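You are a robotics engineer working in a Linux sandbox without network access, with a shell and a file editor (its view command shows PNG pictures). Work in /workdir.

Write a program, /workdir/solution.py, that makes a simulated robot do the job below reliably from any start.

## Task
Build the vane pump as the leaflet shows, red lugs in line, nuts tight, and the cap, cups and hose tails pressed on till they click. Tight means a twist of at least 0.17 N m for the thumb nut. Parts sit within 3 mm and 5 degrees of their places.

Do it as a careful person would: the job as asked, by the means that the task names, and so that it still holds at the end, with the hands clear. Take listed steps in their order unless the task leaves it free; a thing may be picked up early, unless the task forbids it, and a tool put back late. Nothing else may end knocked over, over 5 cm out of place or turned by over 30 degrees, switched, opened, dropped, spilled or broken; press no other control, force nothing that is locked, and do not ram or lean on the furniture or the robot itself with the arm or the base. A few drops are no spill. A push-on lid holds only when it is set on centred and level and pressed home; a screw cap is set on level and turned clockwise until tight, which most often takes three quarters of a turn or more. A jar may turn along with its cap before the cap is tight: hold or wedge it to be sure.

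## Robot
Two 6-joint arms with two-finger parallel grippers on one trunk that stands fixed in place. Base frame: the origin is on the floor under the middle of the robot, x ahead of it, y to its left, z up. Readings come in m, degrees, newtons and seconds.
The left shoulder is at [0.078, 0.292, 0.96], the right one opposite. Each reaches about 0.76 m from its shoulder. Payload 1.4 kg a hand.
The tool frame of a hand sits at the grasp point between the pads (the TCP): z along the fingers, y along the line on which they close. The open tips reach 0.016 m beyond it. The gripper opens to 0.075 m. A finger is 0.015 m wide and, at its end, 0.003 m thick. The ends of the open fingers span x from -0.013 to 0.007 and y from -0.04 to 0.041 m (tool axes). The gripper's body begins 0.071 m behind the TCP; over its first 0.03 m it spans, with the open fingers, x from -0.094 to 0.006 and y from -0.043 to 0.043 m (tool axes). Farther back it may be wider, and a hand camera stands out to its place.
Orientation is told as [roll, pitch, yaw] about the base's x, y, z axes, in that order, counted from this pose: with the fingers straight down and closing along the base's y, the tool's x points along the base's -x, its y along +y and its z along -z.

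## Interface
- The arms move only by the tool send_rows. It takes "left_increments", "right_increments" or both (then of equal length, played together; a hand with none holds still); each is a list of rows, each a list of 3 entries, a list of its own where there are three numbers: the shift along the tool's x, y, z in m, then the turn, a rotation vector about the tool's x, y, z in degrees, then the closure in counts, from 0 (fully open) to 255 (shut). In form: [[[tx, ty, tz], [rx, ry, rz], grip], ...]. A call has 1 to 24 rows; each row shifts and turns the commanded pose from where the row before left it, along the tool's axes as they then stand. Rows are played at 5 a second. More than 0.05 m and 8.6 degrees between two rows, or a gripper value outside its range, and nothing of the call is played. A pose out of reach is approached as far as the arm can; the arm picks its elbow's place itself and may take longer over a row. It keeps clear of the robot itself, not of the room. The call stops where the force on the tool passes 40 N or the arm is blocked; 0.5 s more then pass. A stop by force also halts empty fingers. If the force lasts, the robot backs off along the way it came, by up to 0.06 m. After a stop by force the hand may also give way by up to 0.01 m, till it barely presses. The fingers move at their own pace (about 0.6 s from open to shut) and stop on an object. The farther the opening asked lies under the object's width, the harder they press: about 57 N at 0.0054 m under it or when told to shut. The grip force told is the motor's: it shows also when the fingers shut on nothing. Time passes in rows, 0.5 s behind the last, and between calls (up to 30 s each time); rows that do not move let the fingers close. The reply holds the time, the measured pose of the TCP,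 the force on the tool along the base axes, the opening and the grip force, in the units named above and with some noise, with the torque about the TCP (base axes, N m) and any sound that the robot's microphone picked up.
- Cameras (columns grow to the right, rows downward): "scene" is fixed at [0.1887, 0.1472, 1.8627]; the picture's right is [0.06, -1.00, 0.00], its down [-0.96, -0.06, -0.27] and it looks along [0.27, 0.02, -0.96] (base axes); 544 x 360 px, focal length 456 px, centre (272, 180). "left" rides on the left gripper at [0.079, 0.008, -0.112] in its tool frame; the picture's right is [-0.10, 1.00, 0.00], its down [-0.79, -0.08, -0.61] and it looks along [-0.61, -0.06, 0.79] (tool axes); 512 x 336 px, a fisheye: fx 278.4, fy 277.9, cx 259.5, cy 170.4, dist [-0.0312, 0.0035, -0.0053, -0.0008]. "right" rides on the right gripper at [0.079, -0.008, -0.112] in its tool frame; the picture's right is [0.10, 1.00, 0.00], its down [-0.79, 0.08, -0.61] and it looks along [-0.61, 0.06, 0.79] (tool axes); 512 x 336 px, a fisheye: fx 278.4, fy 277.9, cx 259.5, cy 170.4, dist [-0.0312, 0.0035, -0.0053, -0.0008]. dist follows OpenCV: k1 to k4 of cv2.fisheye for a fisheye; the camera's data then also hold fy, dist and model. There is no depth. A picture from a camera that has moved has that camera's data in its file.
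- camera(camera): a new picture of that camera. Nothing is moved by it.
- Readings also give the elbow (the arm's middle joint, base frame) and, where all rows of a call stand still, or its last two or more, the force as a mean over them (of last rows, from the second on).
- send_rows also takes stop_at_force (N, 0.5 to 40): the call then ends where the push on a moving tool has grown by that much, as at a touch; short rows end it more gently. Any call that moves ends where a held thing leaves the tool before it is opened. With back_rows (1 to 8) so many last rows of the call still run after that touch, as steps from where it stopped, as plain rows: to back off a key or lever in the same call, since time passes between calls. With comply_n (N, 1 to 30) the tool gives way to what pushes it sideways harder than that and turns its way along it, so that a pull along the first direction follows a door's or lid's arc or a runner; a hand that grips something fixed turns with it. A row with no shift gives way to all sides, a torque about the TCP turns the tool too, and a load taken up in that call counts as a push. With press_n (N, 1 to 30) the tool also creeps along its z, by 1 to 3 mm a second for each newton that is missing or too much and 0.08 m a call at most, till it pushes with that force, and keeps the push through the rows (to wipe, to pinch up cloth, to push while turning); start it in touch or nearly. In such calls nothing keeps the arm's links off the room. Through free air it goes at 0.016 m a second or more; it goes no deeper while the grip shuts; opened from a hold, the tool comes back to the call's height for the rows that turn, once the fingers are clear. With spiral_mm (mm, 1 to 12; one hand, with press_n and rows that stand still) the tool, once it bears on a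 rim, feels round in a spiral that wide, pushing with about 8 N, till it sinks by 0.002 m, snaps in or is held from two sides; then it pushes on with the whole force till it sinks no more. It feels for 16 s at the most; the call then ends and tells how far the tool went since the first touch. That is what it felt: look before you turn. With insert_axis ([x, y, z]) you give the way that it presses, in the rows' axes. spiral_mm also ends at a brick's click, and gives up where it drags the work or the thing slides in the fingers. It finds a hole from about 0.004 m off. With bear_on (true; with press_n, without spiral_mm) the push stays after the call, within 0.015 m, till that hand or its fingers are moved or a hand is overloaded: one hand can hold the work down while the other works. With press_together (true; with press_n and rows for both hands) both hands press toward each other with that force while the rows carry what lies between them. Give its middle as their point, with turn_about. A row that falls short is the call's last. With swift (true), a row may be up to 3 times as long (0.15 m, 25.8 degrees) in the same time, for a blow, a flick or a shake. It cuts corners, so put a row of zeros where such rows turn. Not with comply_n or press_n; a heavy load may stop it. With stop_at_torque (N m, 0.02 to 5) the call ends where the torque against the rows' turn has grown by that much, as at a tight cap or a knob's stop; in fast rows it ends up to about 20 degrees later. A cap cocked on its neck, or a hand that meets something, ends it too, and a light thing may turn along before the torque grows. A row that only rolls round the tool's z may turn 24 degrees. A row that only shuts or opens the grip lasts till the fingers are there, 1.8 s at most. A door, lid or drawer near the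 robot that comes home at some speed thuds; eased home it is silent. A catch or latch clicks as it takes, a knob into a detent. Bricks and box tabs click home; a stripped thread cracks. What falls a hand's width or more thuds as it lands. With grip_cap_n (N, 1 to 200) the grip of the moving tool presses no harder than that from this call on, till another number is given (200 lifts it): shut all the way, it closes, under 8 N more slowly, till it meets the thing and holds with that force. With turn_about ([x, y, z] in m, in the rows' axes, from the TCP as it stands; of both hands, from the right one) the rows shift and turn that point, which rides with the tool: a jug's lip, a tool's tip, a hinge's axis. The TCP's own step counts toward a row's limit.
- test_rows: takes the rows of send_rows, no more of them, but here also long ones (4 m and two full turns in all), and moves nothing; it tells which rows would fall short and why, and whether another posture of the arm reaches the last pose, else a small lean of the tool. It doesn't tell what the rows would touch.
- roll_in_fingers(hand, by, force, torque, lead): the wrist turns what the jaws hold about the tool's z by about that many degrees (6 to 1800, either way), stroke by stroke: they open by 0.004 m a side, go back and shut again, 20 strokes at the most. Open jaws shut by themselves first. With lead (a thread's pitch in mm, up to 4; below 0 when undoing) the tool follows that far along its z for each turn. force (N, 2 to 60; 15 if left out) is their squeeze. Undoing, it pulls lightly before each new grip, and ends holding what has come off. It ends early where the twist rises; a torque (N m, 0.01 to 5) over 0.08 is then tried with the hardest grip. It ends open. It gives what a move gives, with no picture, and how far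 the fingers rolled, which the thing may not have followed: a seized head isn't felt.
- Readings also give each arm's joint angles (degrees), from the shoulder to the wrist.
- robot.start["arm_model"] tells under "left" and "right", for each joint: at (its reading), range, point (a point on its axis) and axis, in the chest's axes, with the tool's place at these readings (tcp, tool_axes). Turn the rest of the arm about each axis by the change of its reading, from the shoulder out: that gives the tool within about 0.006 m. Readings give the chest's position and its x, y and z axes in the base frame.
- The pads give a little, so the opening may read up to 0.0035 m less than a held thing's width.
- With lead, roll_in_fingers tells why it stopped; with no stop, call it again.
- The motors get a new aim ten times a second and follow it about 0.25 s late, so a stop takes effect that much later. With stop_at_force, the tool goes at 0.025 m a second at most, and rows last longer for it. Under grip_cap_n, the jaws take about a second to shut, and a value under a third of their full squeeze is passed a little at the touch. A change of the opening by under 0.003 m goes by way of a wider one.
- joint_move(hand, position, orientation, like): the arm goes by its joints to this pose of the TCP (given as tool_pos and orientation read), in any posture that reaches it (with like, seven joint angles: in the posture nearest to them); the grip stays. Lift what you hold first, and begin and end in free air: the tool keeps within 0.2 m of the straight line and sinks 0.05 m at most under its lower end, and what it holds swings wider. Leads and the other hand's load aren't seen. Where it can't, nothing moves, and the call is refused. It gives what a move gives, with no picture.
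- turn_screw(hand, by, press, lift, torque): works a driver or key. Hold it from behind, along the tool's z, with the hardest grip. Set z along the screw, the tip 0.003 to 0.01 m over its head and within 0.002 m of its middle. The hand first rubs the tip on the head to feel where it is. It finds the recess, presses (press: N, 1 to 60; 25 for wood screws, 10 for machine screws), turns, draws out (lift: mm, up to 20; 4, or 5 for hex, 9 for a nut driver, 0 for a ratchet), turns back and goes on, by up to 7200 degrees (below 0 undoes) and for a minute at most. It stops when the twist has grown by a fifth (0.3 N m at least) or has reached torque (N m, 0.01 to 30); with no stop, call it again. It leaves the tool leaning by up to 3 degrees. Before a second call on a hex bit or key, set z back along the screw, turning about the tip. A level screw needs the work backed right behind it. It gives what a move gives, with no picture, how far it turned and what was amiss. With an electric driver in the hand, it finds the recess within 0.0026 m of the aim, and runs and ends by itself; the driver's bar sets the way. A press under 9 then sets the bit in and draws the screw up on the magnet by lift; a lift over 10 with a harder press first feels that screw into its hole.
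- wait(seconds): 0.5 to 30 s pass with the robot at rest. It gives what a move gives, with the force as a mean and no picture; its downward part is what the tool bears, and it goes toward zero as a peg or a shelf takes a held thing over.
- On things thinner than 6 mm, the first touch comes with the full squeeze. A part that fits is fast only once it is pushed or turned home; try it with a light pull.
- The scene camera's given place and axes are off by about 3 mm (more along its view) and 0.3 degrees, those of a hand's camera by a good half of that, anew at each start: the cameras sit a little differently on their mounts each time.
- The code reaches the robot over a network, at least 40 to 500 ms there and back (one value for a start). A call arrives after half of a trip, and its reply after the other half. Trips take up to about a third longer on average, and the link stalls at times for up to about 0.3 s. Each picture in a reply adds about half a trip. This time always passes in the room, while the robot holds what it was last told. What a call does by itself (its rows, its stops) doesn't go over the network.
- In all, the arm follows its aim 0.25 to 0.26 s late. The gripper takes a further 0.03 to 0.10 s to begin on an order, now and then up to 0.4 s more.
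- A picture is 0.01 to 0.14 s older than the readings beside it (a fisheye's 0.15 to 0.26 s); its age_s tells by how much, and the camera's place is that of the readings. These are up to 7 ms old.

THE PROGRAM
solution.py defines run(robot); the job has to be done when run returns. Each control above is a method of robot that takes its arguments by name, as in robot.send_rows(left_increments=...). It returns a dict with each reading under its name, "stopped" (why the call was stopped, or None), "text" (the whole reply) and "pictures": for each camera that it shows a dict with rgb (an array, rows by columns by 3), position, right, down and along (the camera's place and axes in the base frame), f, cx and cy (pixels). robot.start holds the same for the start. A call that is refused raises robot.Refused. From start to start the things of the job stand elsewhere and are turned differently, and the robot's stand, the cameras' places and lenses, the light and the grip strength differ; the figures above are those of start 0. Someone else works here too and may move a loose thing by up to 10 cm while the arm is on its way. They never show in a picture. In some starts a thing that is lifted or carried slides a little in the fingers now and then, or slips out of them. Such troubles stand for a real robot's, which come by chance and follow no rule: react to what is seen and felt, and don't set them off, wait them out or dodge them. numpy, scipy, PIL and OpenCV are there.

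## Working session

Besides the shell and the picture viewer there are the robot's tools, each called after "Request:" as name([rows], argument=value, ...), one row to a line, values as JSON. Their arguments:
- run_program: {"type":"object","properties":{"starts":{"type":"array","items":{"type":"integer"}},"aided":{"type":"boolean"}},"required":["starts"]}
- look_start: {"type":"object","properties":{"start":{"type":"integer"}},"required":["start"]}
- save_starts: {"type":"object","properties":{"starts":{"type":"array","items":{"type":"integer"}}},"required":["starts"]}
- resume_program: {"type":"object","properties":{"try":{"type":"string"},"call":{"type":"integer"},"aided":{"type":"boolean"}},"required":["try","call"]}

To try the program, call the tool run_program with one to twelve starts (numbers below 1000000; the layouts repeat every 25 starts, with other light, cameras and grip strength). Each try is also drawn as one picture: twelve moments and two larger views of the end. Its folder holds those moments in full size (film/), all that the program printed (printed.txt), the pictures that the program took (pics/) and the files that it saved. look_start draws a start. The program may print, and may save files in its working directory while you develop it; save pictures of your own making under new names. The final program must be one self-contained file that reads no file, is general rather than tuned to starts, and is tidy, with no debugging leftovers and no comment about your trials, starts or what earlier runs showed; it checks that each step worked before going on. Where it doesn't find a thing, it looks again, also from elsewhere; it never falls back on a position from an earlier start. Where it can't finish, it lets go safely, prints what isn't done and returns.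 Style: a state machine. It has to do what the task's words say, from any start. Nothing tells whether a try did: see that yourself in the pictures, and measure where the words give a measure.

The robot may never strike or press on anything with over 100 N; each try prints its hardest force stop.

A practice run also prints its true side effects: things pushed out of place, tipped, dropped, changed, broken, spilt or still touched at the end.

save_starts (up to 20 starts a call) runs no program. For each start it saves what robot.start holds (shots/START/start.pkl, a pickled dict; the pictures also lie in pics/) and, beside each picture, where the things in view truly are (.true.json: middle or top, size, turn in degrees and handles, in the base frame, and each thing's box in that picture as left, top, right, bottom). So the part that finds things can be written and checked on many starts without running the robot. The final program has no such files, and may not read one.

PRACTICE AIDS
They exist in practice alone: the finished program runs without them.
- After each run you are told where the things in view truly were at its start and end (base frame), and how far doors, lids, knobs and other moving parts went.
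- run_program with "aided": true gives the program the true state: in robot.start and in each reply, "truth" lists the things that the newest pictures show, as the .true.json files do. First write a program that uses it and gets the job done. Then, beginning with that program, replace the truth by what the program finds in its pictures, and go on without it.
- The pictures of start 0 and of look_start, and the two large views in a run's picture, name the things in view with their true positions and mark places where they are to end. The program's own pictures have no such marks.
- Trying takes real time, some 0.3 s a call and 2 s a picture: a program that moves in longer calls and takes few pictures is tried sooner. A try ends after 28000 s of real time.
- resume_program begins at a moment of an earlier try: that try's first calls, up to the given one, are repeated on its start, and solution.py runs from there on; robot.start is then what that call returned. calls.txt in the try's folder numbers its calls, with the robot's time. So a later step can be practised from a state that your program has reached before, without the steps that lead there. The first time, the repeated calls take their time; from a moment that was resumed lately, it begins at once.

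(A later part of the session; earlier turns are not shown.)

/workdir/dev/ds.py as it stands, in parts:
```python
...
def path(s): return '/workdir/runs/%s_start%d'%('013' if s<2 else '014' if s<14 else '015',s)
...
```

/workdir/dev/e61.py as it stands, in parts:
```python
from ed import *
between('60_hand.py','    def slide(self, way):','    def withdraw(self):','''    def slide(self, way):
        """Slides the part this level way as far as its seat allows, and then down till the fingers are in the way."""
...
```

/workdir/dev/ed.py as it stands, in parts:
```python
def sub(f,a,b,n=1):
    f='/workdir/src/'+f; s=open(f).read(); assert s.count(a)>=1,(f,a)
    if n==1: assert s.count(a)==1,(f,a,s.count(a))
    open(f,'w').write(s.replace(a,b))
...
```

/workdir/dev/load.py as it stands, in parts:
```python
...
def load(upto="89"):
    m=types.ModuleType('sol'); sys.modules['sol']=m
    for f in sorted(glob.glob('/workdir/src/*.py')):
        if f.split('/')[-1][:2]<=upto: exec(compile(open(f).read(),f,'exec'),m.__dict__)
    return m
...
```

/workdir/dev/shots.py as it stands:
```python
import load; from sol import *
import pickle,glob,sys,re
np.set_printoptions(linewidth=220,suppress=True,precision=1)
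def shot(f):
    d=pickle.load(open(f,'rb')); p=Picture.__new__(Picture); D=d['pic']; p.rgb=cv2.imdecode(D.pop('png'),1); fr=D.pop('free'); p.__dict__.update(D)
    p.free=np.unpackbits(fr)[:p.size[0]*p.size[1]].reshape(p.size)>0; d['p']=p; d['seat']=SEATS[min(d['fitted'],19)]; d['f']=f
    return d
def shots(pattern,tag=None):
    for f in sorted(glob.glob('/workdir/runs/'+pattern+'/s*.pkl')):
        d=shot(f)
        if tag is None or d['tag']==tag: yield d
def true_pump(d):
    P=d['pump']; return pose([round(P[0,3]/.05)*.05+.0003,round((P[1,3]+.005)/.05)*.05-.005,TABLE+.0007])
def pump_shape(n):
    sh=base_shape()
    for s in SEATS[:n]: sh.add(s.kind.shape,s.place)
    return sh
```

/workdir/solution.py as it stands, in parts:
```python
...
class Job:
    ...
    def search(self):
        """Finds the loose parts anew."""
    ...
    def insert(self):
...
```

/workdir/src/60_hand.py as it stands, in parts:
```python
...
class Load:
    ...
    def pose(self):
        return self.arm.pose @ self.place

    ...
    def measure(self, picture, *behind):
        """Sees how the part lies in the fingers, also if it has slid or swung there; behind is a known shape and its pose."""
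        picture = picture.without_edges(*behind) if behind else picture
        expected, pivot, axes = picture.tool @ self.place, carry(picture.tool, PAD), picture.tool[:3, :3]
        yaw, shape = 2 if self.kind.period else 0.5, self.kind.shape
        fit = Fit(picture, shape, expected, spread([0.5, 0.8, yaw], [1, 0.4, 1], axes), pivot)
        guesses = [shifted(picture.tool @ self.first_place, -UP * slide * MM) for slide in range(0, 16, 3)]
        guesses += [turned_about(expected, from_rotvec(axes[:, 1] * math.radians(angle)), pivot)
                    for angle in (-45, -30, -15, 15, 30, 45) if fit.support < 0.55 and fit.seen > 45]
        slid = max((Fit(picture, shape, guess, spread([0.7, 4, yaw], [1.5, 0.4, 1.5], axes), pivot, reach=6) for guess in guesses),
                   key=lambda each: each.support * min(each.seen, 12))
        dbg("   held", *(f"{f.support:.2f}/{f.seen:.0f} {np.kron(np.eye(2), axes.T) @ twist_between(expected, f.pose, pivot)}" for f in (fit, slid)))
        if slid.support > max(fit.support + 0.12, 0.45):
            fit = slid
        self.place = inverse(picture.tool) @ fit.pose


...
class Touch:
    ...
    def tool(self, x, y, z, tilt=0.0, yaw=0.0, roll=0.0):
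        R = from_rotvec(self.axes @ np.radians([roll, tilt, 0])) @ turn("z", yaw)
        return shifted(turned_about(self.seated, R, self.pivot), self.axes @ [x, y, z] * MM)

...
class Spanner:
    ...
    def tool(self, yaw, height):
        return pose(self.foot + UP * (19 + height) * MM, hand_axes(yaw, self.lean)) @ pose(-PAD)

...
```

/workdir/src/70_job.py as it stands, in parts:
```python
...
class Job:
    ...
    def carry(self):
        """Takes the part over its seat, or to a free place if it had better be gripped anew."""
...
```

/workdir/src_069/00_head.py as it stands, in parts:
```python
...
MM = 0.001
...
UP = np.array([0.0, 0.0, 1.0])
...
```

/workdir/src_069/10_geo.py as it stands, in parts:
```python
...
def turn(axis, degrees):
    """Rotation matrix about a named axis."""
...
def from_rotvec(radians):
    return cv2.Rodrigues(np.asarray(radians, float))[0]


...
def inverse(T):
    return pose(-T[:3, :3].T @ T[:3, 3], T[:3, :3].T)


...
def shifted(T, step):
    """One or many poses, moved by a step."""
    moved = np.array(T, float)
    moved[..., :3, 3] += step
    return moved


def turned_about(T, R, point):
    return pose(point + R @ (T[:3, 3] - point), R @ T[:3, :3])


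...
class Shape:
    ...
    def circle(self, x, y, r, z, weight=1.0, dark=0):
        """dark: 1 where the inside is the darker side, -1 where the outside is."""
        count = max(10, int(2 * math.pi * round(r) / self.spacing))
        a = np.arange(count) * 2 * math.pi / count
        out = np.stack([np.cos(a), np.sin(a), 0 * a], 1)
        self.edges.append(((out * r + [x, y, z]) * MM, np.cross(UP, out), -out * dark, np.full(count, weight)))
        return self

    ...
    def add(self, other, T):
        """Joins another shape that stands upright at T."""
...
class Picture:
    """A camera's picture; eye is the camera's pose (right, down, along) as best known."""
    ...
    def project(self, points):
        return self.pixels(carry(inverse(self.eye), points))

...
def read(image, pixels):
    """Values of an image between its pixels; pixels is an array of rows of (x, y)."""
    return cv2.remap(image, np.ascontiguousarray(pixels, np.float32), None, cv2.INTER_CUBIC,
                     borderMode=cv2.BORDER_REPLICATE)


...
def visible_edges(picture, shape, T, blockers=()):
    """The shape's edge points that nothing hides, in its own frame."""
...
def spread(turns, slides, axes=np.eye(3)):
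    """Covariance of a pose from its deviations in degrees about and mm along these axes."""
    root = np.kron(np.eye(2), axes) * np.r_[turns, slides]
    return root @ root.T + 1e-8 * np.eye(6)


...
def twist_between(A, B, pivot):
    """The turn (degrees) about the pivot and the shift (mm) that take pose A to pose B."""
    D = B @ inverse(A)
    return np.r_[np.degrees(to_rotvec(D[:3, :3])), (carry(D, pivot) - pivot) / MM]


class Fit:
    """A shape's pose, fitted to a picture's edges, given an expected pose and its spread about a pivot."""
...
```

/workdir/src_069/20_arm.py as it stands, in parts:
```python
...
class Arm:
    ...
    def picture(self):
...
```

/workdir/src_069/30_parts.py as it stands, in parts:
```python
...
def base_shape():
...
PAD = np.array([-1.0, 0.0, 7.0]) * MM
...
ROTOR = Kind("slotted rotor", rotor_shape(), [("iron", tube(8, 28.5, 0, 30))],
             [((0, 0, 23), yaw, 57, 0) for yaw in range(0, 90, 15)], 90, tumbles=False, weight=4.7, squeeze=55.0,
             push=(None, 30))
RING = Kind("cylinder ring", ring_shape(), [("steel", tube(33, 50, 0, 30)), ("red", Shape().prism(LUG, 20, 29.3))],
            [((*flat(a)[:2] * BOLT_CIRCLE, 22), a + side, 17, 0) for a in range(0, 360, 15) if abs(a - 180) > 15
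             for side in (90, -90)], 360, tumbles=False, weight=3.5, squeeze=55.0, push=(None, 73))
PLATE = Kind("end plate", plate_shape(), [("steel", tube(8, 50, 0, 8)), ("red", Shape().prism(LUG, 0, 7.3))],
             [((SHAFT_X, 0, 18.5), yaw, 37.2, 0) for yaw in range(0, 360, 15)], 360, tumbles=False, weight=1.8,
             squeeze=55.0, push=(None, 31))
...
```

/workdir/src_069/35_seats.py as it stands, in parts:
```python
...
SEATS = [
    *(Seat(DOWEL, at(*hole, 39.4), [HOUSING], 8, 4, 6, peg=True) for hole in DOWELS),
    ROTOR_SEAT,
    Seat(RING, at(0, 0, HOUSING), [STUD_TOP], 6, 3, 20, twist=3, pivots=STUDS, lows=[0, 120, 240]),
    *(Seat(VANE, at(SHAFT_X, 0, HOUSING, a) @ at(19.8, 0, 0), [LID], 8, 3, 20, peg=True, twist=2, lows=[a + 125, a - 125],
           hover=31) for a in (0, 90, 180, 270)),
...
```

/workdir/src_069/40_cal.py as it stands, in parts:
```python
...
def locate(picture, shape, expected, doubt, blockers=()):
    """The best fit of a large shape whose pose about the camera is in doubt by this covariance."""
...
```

View /workdir/v/a.png

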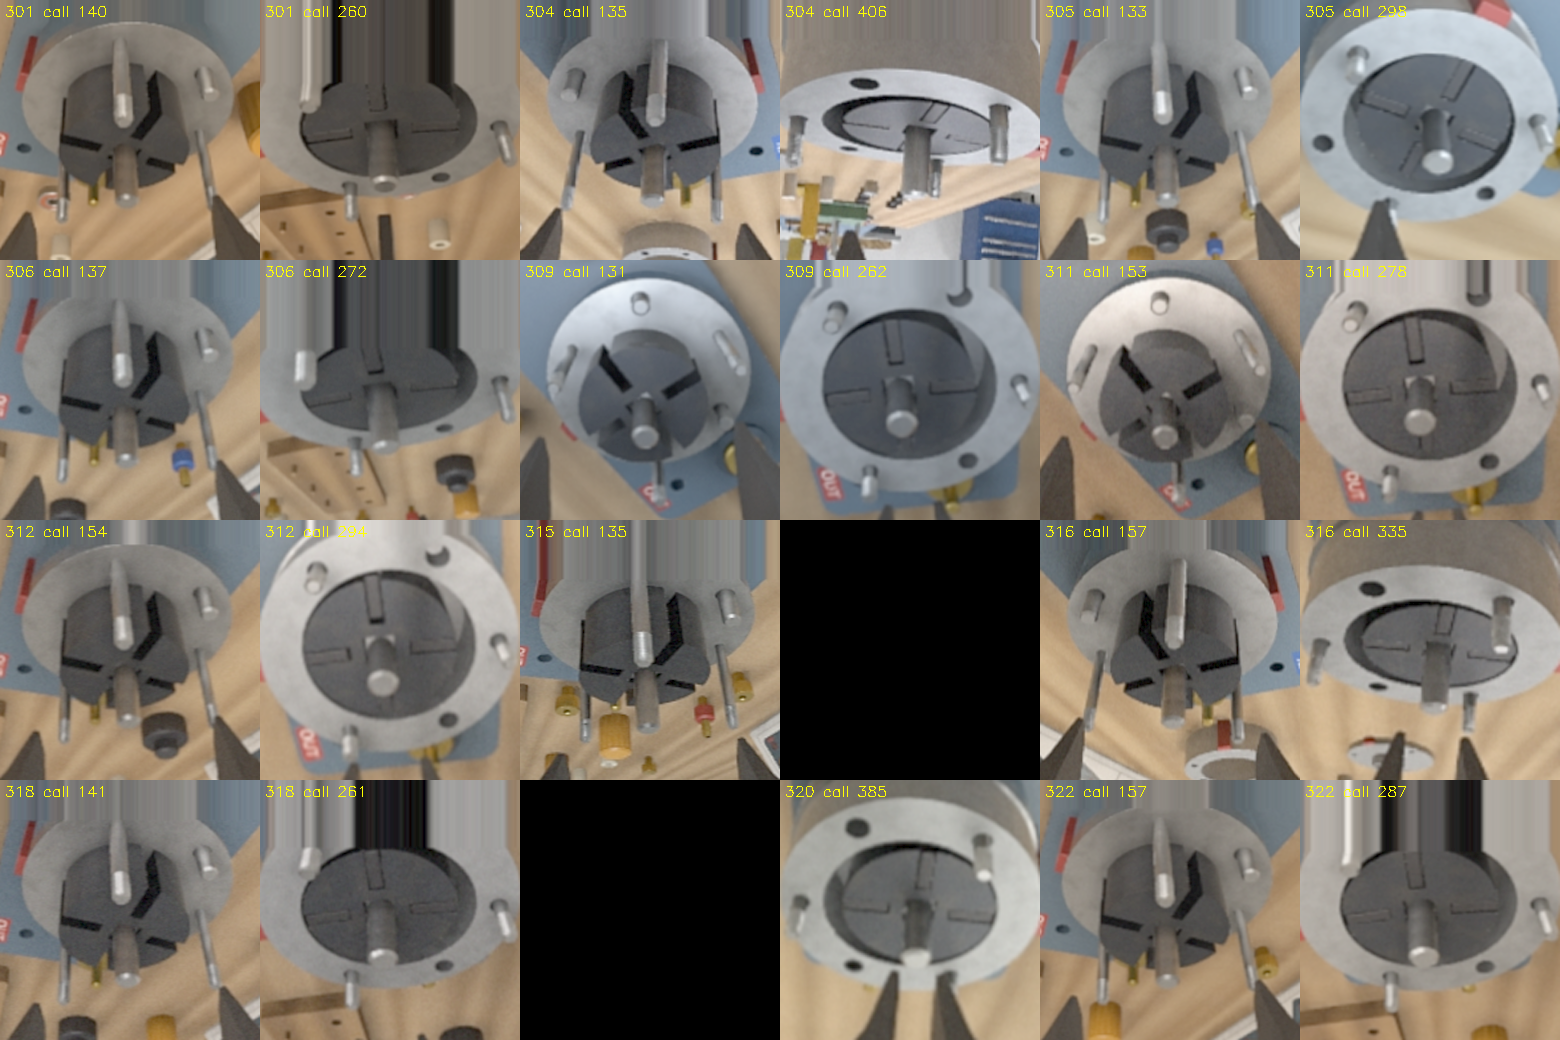

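```bash
cd /workdir/dev && cat > rg.py <<'E'
import load; from sol import *
import json, pickle, glob
from shots import shot
np.set_printoptions(linewidth=200,suppress=True,precision=2)
def pic(f):
    j=json.load(open(f+'.json')); j['rgb']=cv2.imread(f+'.png')[...,::-1]; return Picture(j)
s=shot('/workdir/runs/070_start315/s019.pkl'); ref=s['p']; ring_cam=inverse(ref.eye)@s['poses'][0]; pump_cam=inverse(ref.eye)@s['poses'][1]
sh=base_shape()
for seat in SEATS[:3]: sh.add(seat.kind.shape,seat.place)
print('replay rel',twist_between(s['poses'][1],s['poses'][0],s['poses'][1][:3,3]))
ims=[]
for f in sorted(glob.glob('/workdir/runs/070_start315/pics/*_right.json'))[-3:-1]+['/workdir/runs/069_start315/pics/149_right.json','/workdir/runs/069_start315/pics/152_right.json']:
    p=pic(f[:-5]); G=p.eye@ring_cam
    fits=[Fit(p,RING.shape,turned_about(G,turn('z',a),carry(G,[.04,0,0])),spread([2,2,3],[3,3,3]),G[:3,3],reach=8) for a in (-8,-4,0,4,8)]
    r=max(fits,key=lambda x:x.support); print(f[-30:],'ring',[round(x.support,2) for x in fits],twist_between(G,r.pose,G[:3,3]))
    P=p.eye@pump_cam; pf=locate(p,sh,P,spread([3]*3,[10]*3)); print('   pump',pf.support,'rel',twist_between(pf.pose,r.pose,pf.pose[:3,3]))
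    im=cv2.resize(p.rgb,None,fx=1.5,fy=1.5,interpolation=cv2.INTER_CUBIC)
    for S,T in ((RING.shape,r.pose),(sh,pf.pose)):
        for u in p.project(carry(T,visible_edges(p,S,T)[0])): cv2.circle(im,(int((u[0]+.5)*24),int((u[1]+.5)*24)),8,(0,255,0),-1,cv2.LINE_AA,4)
    ims.append(im)
cv2.imwrite('/workdir/v/b.png',np.vstack([np.hstack(ims[:2]),np.hstack(ims[2:])])[...,::-1])
E
cat load.py; timeout 100 python rg.py
```

```text
import glob,sys,types
def load(upto="89"):
    m=types.ModuleType('sol'); sys.modules['sol']=m
    for f in sorted(glob.glob('/workdir/src/*.py')):
        if f.split('/')[-1][:2]<=upto: exec(compile(open(f).read(),f,'exec'),m.__dict__)
    return m
load()
replay rel [  0.1   -0.26   0.36  -1.64   0.35 118.76]
0_start315/pics/169_right.json ring [0.55, 0.69, 0.7, 0.7, 0.28] [ 0.02 -0.04 -0.19  0.6   0.05  0.64]
   pump 0.08759655477546234 rel [ 10.34  -4.23  -1.31  24.18  42.25 139.68]
0_start315/pics/171_right.json ring [0.61, 0.71, 0.72, 0.71, 0.36] [ 0.01 -0.05  0.02  0.24 -0.47  0.63]
   pump 0.43018437933943426 rel [  0.12  -0.32   0.42   0.42  -0.27 119.36]
9_start315/pics/149_right.json ring [0.69, 0.7, 0.7, 0.58, 0.34] [-0.29  0.17 -3.22  0.5  -0.23  0.08]
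   pump 0.08177161087209213 rel [  9.25  -5.45  -3.2   29.26  42.36 137.6 ]
9_start315/pics/152_right.json ring [0.41, 0.72, 0.72, 0.6, 0.35] [ 0.04  0.42 -2.99 -0.25 -0.59  0.08]
   pump 0.4261115539061981 rel [  0.7   -0.32  -6.72   9.54   2.06 116.52]
```

View /workdir/v/b.png

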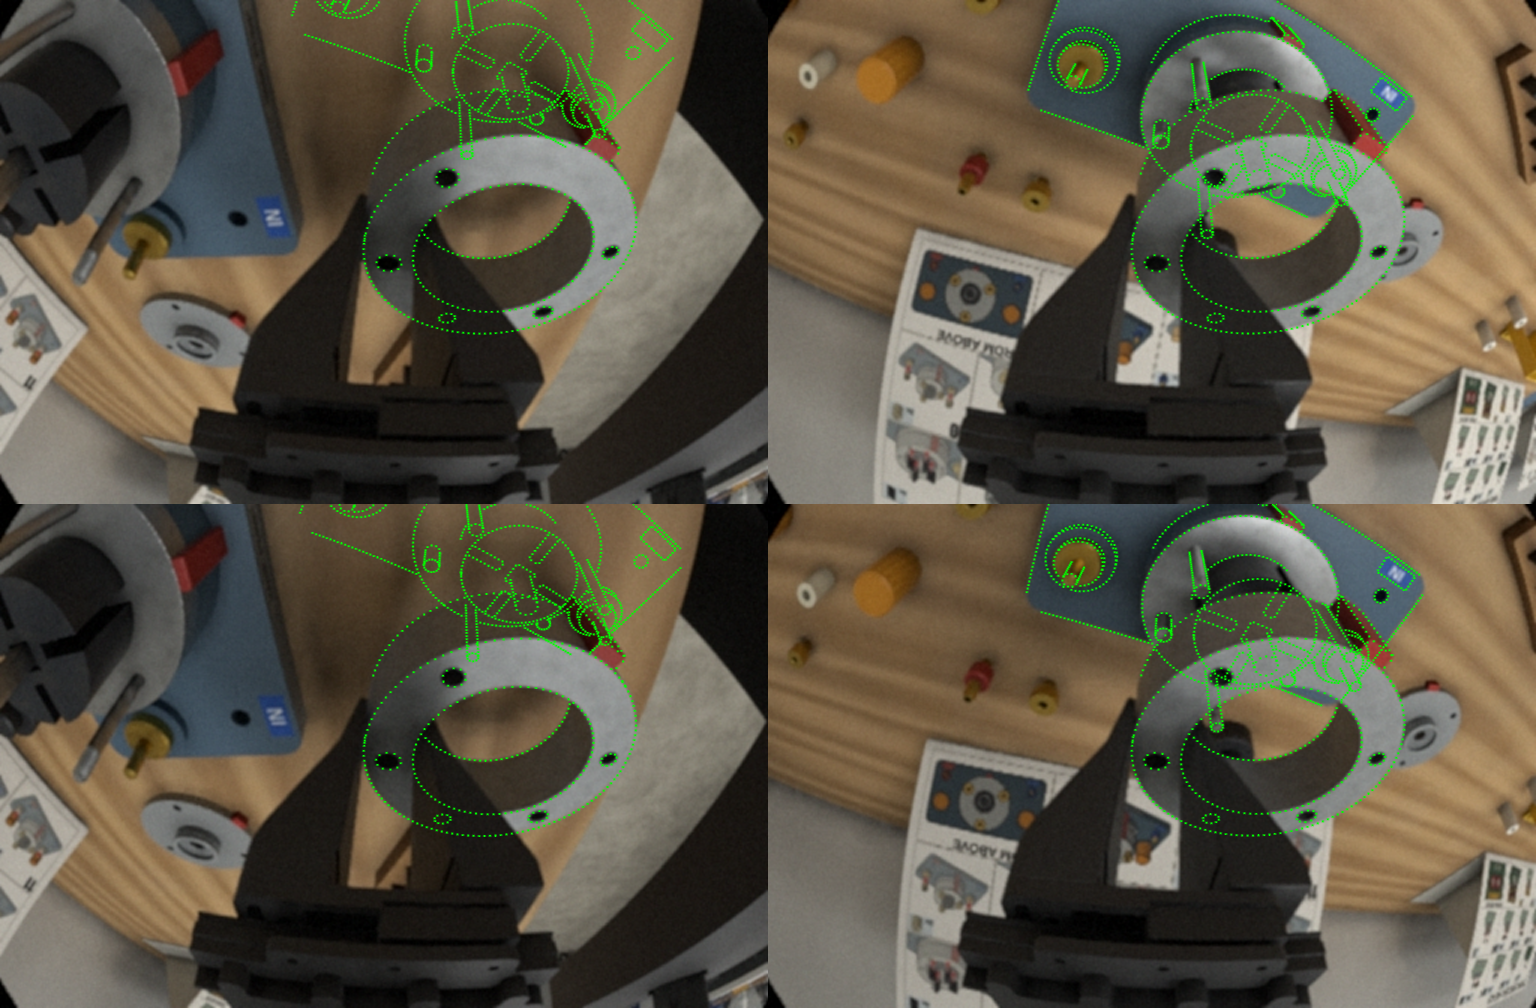

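```bash
cd /workdir/dev && cat shots.py; grep -n "period" ../src/30_parts.py | cut -c1-170; cat > rh.py <<'E'
from shots import *
import types, time
np.set_printoptions(linewidth=200,suppress=True,precision=1)
import sol; sol.dbg=lambda *a,**k:None
def measure(self, picture, new):
    expected, pivot, axes = picture.tool @ self.place, carry(picture.tool, PAD), picture.tool[:3, :3]
    yaw, shape = 2 if self.kind.period else 0.5, self.kind.shape
    fit = Fit(picture, shape, expected, spread([0.5, 0.8, yaw], [1, 0.4, 1], axes), pivot)
    guesses = [shifted(picture.tool @ self.first_place, -UP * slide * MM) for slide in range(0, 16, 3)]
    guesses += [turned_about(expected, from_rotvec(axes[:, 1] * math.radians(angle)), pivot)
                for angle in (-45, -30, -15, 15, 30, 45) if fit.support < 0.55 and fit.seen > 45]
    if new: guesses += [turned_about(expected, turn("z", angle), pivot) for angle in (-12, -8, -4, 4, 8, 12)]
    slid = max((Fit(picture, shape, guess, spread([0.7, 4, yaw], [1.5, 0.4, 1.5], axes), pivot, reach=6) for guess in guesses),
               key=lambda each: each.support * min(each.seen, 12))
    if slid.support > max(fit.support + 0.12, 0.45): fit = slid
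    return fit
part=int(sys.argv[1]); t=time.time()
runs=['070_start315']+[d.split('/')[-1] for d in sorted(glob.glob('/workdir/runs/054_*'))]
for r in runs[part::2][:4]:
    log=open(f'/workdir/runs/{r}/log.txt').read(); kind=None; done=set()
    for l in log.splitlines():
        if l.startswith('## '): kind={'cylinder':RING,'end':PLATE,'slotted':ROTOR}.get(l.split()[2])
        if kind and l.strip().startswith('shot') and l.endswith('held') and kind not in done:
            done.add(kind); s=shot(f'/workdir/runs/{r}/s%03d.pkl'%int(l.split()[1])); p=s['p']; T=s['poses'][0]; piv=carry(p.tool,PAD); o=[]
            for a in (0,-7,7,-11):
                pl=inverse(p.tool)@turned_about(T,turn('z',a),piv); L=types.SimpleNamespace(place=pl,first_place=pl,kind=kind)
                o.append('%d: '%a+' / '.join('%.1f(%.2f)'%(twist_between(T,f.pose,piv)[2],f.support) for f in (measure(L,p,n) for n in (0,1))))
            print(r[4:],kind.name[:8],' | '.join(o),'%.0f'%(time.time()-t),flush=True)
E
(timeout 100 python rh.py 0 > /tmp/a0 2>&1 & timeout 100 python rh.py 1 > /tmp/a1 2>&1; wait); cat /tmp/a0 /tmp/a1
```

```text
import load; from sol import *
import pickle,glob,sys,re
np.set_printoptions(linewidth=220,suppress=True,precision=1)
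def shot(f):
    d=pickle.load(open(f,'rb')); p=Picture.__new__(Picture); D=d['pic']; p.rgb=cv2.imdecode(D.pop('png'),1); fr=D.pop('free'); p.__dict__.update(D)
    p.free=np.unpackbits(fr)[:p.size[0]*p.size[1]].reshape(p.size)>0; d['p']=p; d['seat']=SEATS[min(d['fitted'],19)]; d['f']=f
    return d
def shots(pattern,tag=None):
    for f in sorted(glob.glob('/workdir/runs/'+pattern+'/s*.pkl')):
        d=shot(f)
        if tag is None or d['tag']==tag: yield d
def true_pump(d):
    P=d['pump']; return pose([round(P[0,3]/.05)*.05+.0003,round((P[1,3]+.005)/.05)*.05-.005,TABLE+.0007])
def pump_shape(n):
    sh=base_shape()
    for s in SEATS[:n]: sh.add(s.kind.shape,s.place)
    return sh
110:    def __init__(self, name, shape, marks, grips, period=0, flips=False, tumbles=True, weight=0.3, squeeze=35.0,
112:        self.name, self.shape, self.period, self.weight, self.squeeze = name, shape, period, weight, squeeze
120:        turns = [pose(R=turn("z", a)) for a in range(0, 360, period or 15)]
126:            self.rests += [pose([-centre, 0, self.points[:, 0].max()], turn("y", 90))] * bool(period)
136:        return range(0, self.period or (1 if rest[2, 2] ** 2 > 0.5 else 180 if self.flips else 360), step)
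start315 slotted  0: 0.1(0.79) / 0.1(0.79) | -7: -4.9(0.62) / 0.5(0.78) | 7: 4.7(0.65) / -0.2(0.78) | -11: -9.2(0.52) / 0.5(0.78) 2
start315 cylinder 0: -0.1(0.80) / -0.1(0.80) | -7: -0.2(0.80) / -0.1(0.80) | 7: 3.0(0.35) / -0.1(0.80) | -11: -9.1(0.13) / -0.1(0.80) 4
start111 slotted  0: -0.0(0.76) / -0.0(0.76) | -7: -0.2(0.75) / 0.1(0.76) | 7: 0.2(0.75) / 0.2(0.75) | -11: -10.3(0.56) / -0.0(0.76) 6
start111 cylinder 0: 0.0(0.91) / 0.0(0.91) | -7: -0.2(0.89) / 0.1(0.91) | 7: 0.2(0.90) / 0.1(0.91) | -11: -10.4(0.11) / 0.1(0.91) 9
start111 end plat 0: 0.0(0.78) / 0.0(0.78) | -7: -5.0(0.69) / -5.0(0.69) | 7: 4.4(0.66) / 4.4(0.66) | -11: -11.4(0.65) / 0.0(0.78) 10
start113 slotted  0: -0.0(0.76) / -0.0(0.76) | -7: -2.5(0.62) / 0.1(0.77) | 7: 3.7(0.61) / -0.2(0.76) | -11: -9.6(0.49) / 0.1(0.77) 12
start113 cylinder 0: -0.0(0.93) / -0.0(0.93) | -7: -0.1(0.93) / -0.0(0.93) | 7: 3.9(0.37) / 0.0(0.93) | -11: -9.9(0.13) / -0.0(0.93) 14
start113 end plat 0: -0.0(0.78) / -0.0(0.78) | -7: -5.8(0.68) / -5.8(0.68) | 7: 0.2(0.78) / 0.2(0.78) | -11: -10.5(0.66) / 0.0(0.78) 16
start115 slotted  0: 0.0(0.75) / 0.0(0.75) | -7: -5.0(0.61) / 0.4(0.75) | 7: 4.7(0.64) / 4.7(0.64) | -11: -10.1(0.53) / 0.4(0.75) 18
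start115 cylinder 0: -3.2(0.82) / -3.2(0.82) | -7: -3.5(0.83) / -3.5(0.83) | 7: 4.4(0.21) / -3.4(0.83) | -11: -3.5(0.83) / -3.5(0.83) 21
start115 end plat 0: 0.1(0.72) / 0.1(0.72) | -7: -7.0(0.62) / -7.0(0.62) | 7: 7.2(0.63) / 7.2(0.63) | -11: -11.6(0.60) / -11.6(0.60) 23
start110 slotted  0: 0.0(0.77) / 0.0(0.77) | -7: -0.1(0.78) / -0.1(0.78) | 7: 0.2(0.77) / 0.2(0.77) | -11: -8.3(0.51) / -0.1(0.78) 1
start110 cylinder 0: -0.0(0.87) / -0.0(0.87) | -7: -3.0(0.39) / -0.0(0.87) | 7: 0.1(0.86) / -0.0(0.87) | -11: -10.6(0.09) / -0.0(0.87) 4
start110 end plat 0: -0.0(0.72) / -0.0(0.72) | -7: -5.6(0.67) / -5.6(0.67) | 7: 5.4(0.64) / 5.4(0.64) | -11: -10.8(0.65) / -10.8(0.65) 6
start112 slotted  0: -0.1(0.82) / -0.1(0.82) | -7: -2.2(0.69) / 0.1(0.82) | 7: 2.6(0.69) / -0.2(0.82) | -11: -6.5(0.49) / 0.1(0.82) 7
start112 cylinder 0: -0.1(0.87) / -0.1(0.87) | -7: -0.3(0.87) / -0.1(0.87) | 7: 0.2(0.86) / -0.1(0.87) | -11: -0.5(0.85) / -0.1(0.87) 10
start112 end plat 0: -0.0(0.74) / -0.0(0.74) | -7: -7.0(0.66) / -7.0(0.66) | 7: 6.4(0.67) / 6.4(0.67) | -11: -11.9(0.64) / -11.9(0.64) 11
start114 slotted  0: -0.1(0.77) / -0.1(0.77) | -7: -5.4(0.70) / -5.4(0.70) | 7: 5.6(0.64) / -0.8(0.78) | -11: -8.9(0.60) / -2.2(0.77) 13
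start114 cylinder 0: -0.0(0.87) / -0.0(0.87) | -7: -0.4(0.87) / 0.0(0.88) | 7: 0.2(0.87) / -0.1(0.87) | -11: -8.1(0.20) / 0.0(0.88) 15
start114 end plat 0: 0.1(0.70) / 0.1(0.70) | -7: -6.8(0.62) / -6.8(0.62) | 7: 6.8(0.63) / 6.8(0.63) | -11: -10.8(0.63) / -10.8(0.63) 17
start117 slotted  0: 0.1(0.81) / 0.1(0.81) | -7: -2.2(0.68) / 0.3(0.81) | 7: 2.9(0.66) / -0.1(0.81) | -11: -9.3(0.53) / 0.3(0.81) 18
start117 cylinder 0: -0.1(0.91) / -0.1(0.91) | -7: -0.4(0.90) / -0.2(0.91) | 7: 0.2(0.90) / -0.3(0.91) | -11: -7.0(0.24) / -0.2(0.91) 20
start117 end plat 0: 0.0(0.77) / 0.0(0.77) | -7: -6.5(0.65) / -6.5(0.65) | 7: 6.9(0.66) / 6.9(0.66) | -11: -11.9(0.62) / 0.1(0.76) 22
```

```bash
cd /workdir && python - <<'E'
import sys
sys.path.insert(0,'dev')
from ed import *
sub('60_hand.py','''if fit.support < 0.55 and fit.seen > 45]
''','''if fit.support < 0.55 and fit.seen > 45]
        guesses += [turned_about(expected, turn("z", angle), pivot)
                    for angle in (-12, -8, -4, 4, 8, 12) if self.kind in (ROTOR, RING, PLATE)]
''')
sub('60_hand.py','''also if it has slid or swung there; behind''','''also if it has slid or turned there; behind''')
E
python dev/build.py final && python dev/lint.py | head -3 && diff final_069.py solution.py; cp solution.py final_071.py; rm -rf src_071; cp -r src src_071
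python - <<'E'
import cv2, numpy as np, glob, json, re
d='/workdir/runs/069_start320/'
fs=sorted(glob.glob(d+'pics/*t.png'),key=lambda f:int(re.search(r'(\d+)_\w+\.png',f)[1]))
fs=[f for f in fs if 50<int(re.search(r'(\d+)_\w+\.png',f)[1])<250]
print(len(fs)); ims=[]
for f in fs[:48]:
    im=cv2.imread(f)[0:270,76:436]; im=cv2.resize(im,(200,150),interpolation=cv2.INTER_AREA); cv2.putText(im,f.split('/')[-1][:-4],(4,14),0,.45,(0,255,255),1); ims.append(im)
ims+=[ims[0]*0]*(-len(ims)%8)
cv2.imwrite('/workdir/v/b.png',np.vstack([np.hstack(ims[i:i+8]) for i in range(0,len(ims),8)]))
E
```

```text
2678 lines
long lines Counter({120: 39, 130: 16, 140: 1})
comment 500 # What makes the tool lie off its reading: the joints' offsets (0-5) and sag (6-8) in degrees, the shift (9-11, mm)
comment 501 # and tilt (12-13) of the arm's foot, and the errors in mm of the hand's length (14) and of the links (15-18).
1863c1863
<         """Sees how the part lies in the fingers, also if it has slid or swung there; behind is a known shape and its pose."""
---
>         """Sees how the part lies in the fingers, also if it has slid or turned there; behind is a known shape and its pose."""
1870a1871,1872
>         guesses += [turned_about(expected, turn("z", angle), pivot)
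>                     for angle in (-12, -8, -4, 4, 8, 12) if self.kind in (ROTOR, RING, PLATE)]
1960a1963,1967
>     @property
>     def astray(self):
>         """Whether the part is too far aside to be in its seat, however low it has got."""
>         return math.hypot(*self.now[:2]) > 8
> 
2005c2012
<             if stuck == tries:
---
>             if stuck == tries or self.astray:
2015c2022
<         return True
---
>         return not self.astray
2038c2045
<                 if inside or math.hypot(*self.now[:2]) > 8:
---
>                 if inside or self.astray:
31
```

View /workdir/v/b.png

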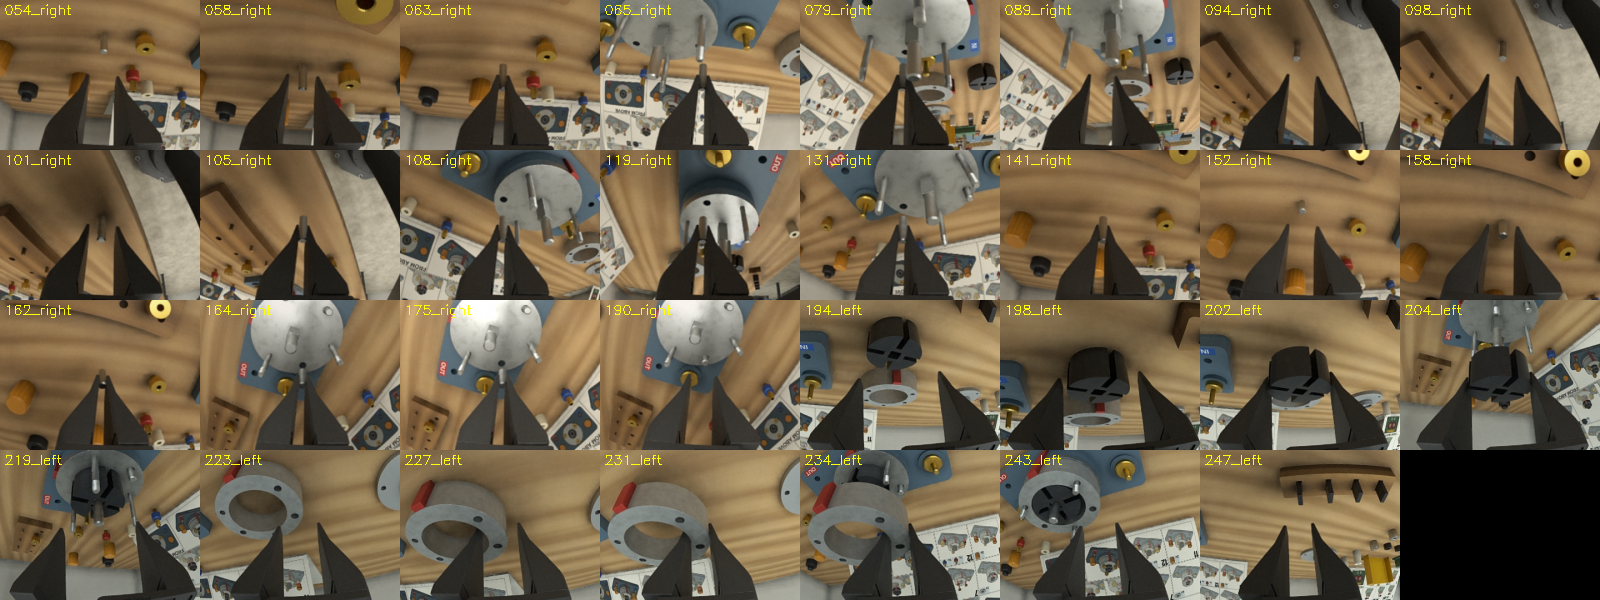

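```bash
cd /workdir && python - <<'E'
import cv2, numpy as np, glob, json, re
d='/workdir/runs/069_start320/'
num=lambda f:int(re.search(r'(\d+)_\w+\.png',f)[1])
fs=sorted(glob.glob(d+'pics/*t.png'),key=num); z=[json.load(open(f[:-3]+'json'))['position'] for f in fs]
k=[i for i in range(25,len(fs)-8) if num(fs[i+8])-num(fs[i])<22][0]
print([(num(f),np.round(p,2).tolist()) for f,p in zip(fs[k-5:k+3],z[k-5:k+3])])
ims=[]
for f in fs[k-4:k+2]+fs[k+12:k+15]:
    im=cv2.imread(f); cv2.putText(im,f.split('/')[-1][:-4],(60,20),0,.6,(0,255,255),1); ims.append(im)
cv2.imwrite('/workdir/v/b.png',np.vstack([np.hstack(ims[i:i+3]) for i in range(0,9,3)]))
E
```

```text
[(569, [0.22, -0.22, 0.9]), (572, [0.22, -0.21, 0.86]), (576, [0.22, -0.21, 0.89]), (578, [0.46, -0.13, 0.98]), (637, [0.44, -0.1, 1.0]), (646, [0.2, -0.11, 1.06]), (648, [0.32, -0.11, 1.04]), (650, [0.4, -0.16, 1.02])]
```

View /workdir/v/b.png

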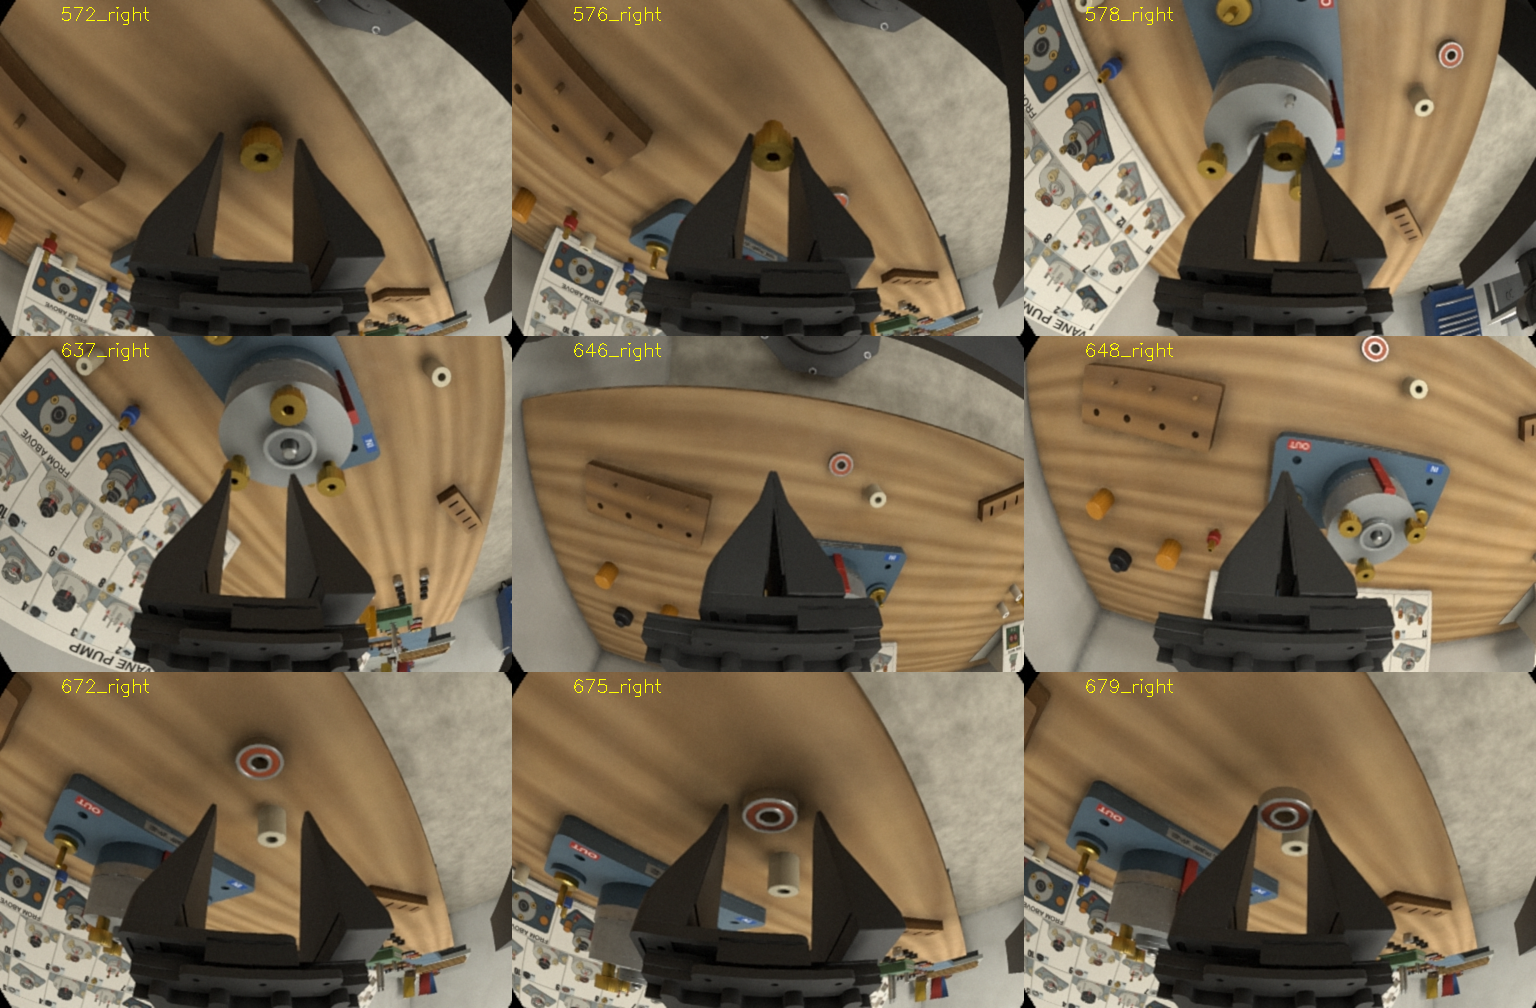

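```bash
cd /workdir && cmp solution.py final_071.py && echo same
```

```text
same
```

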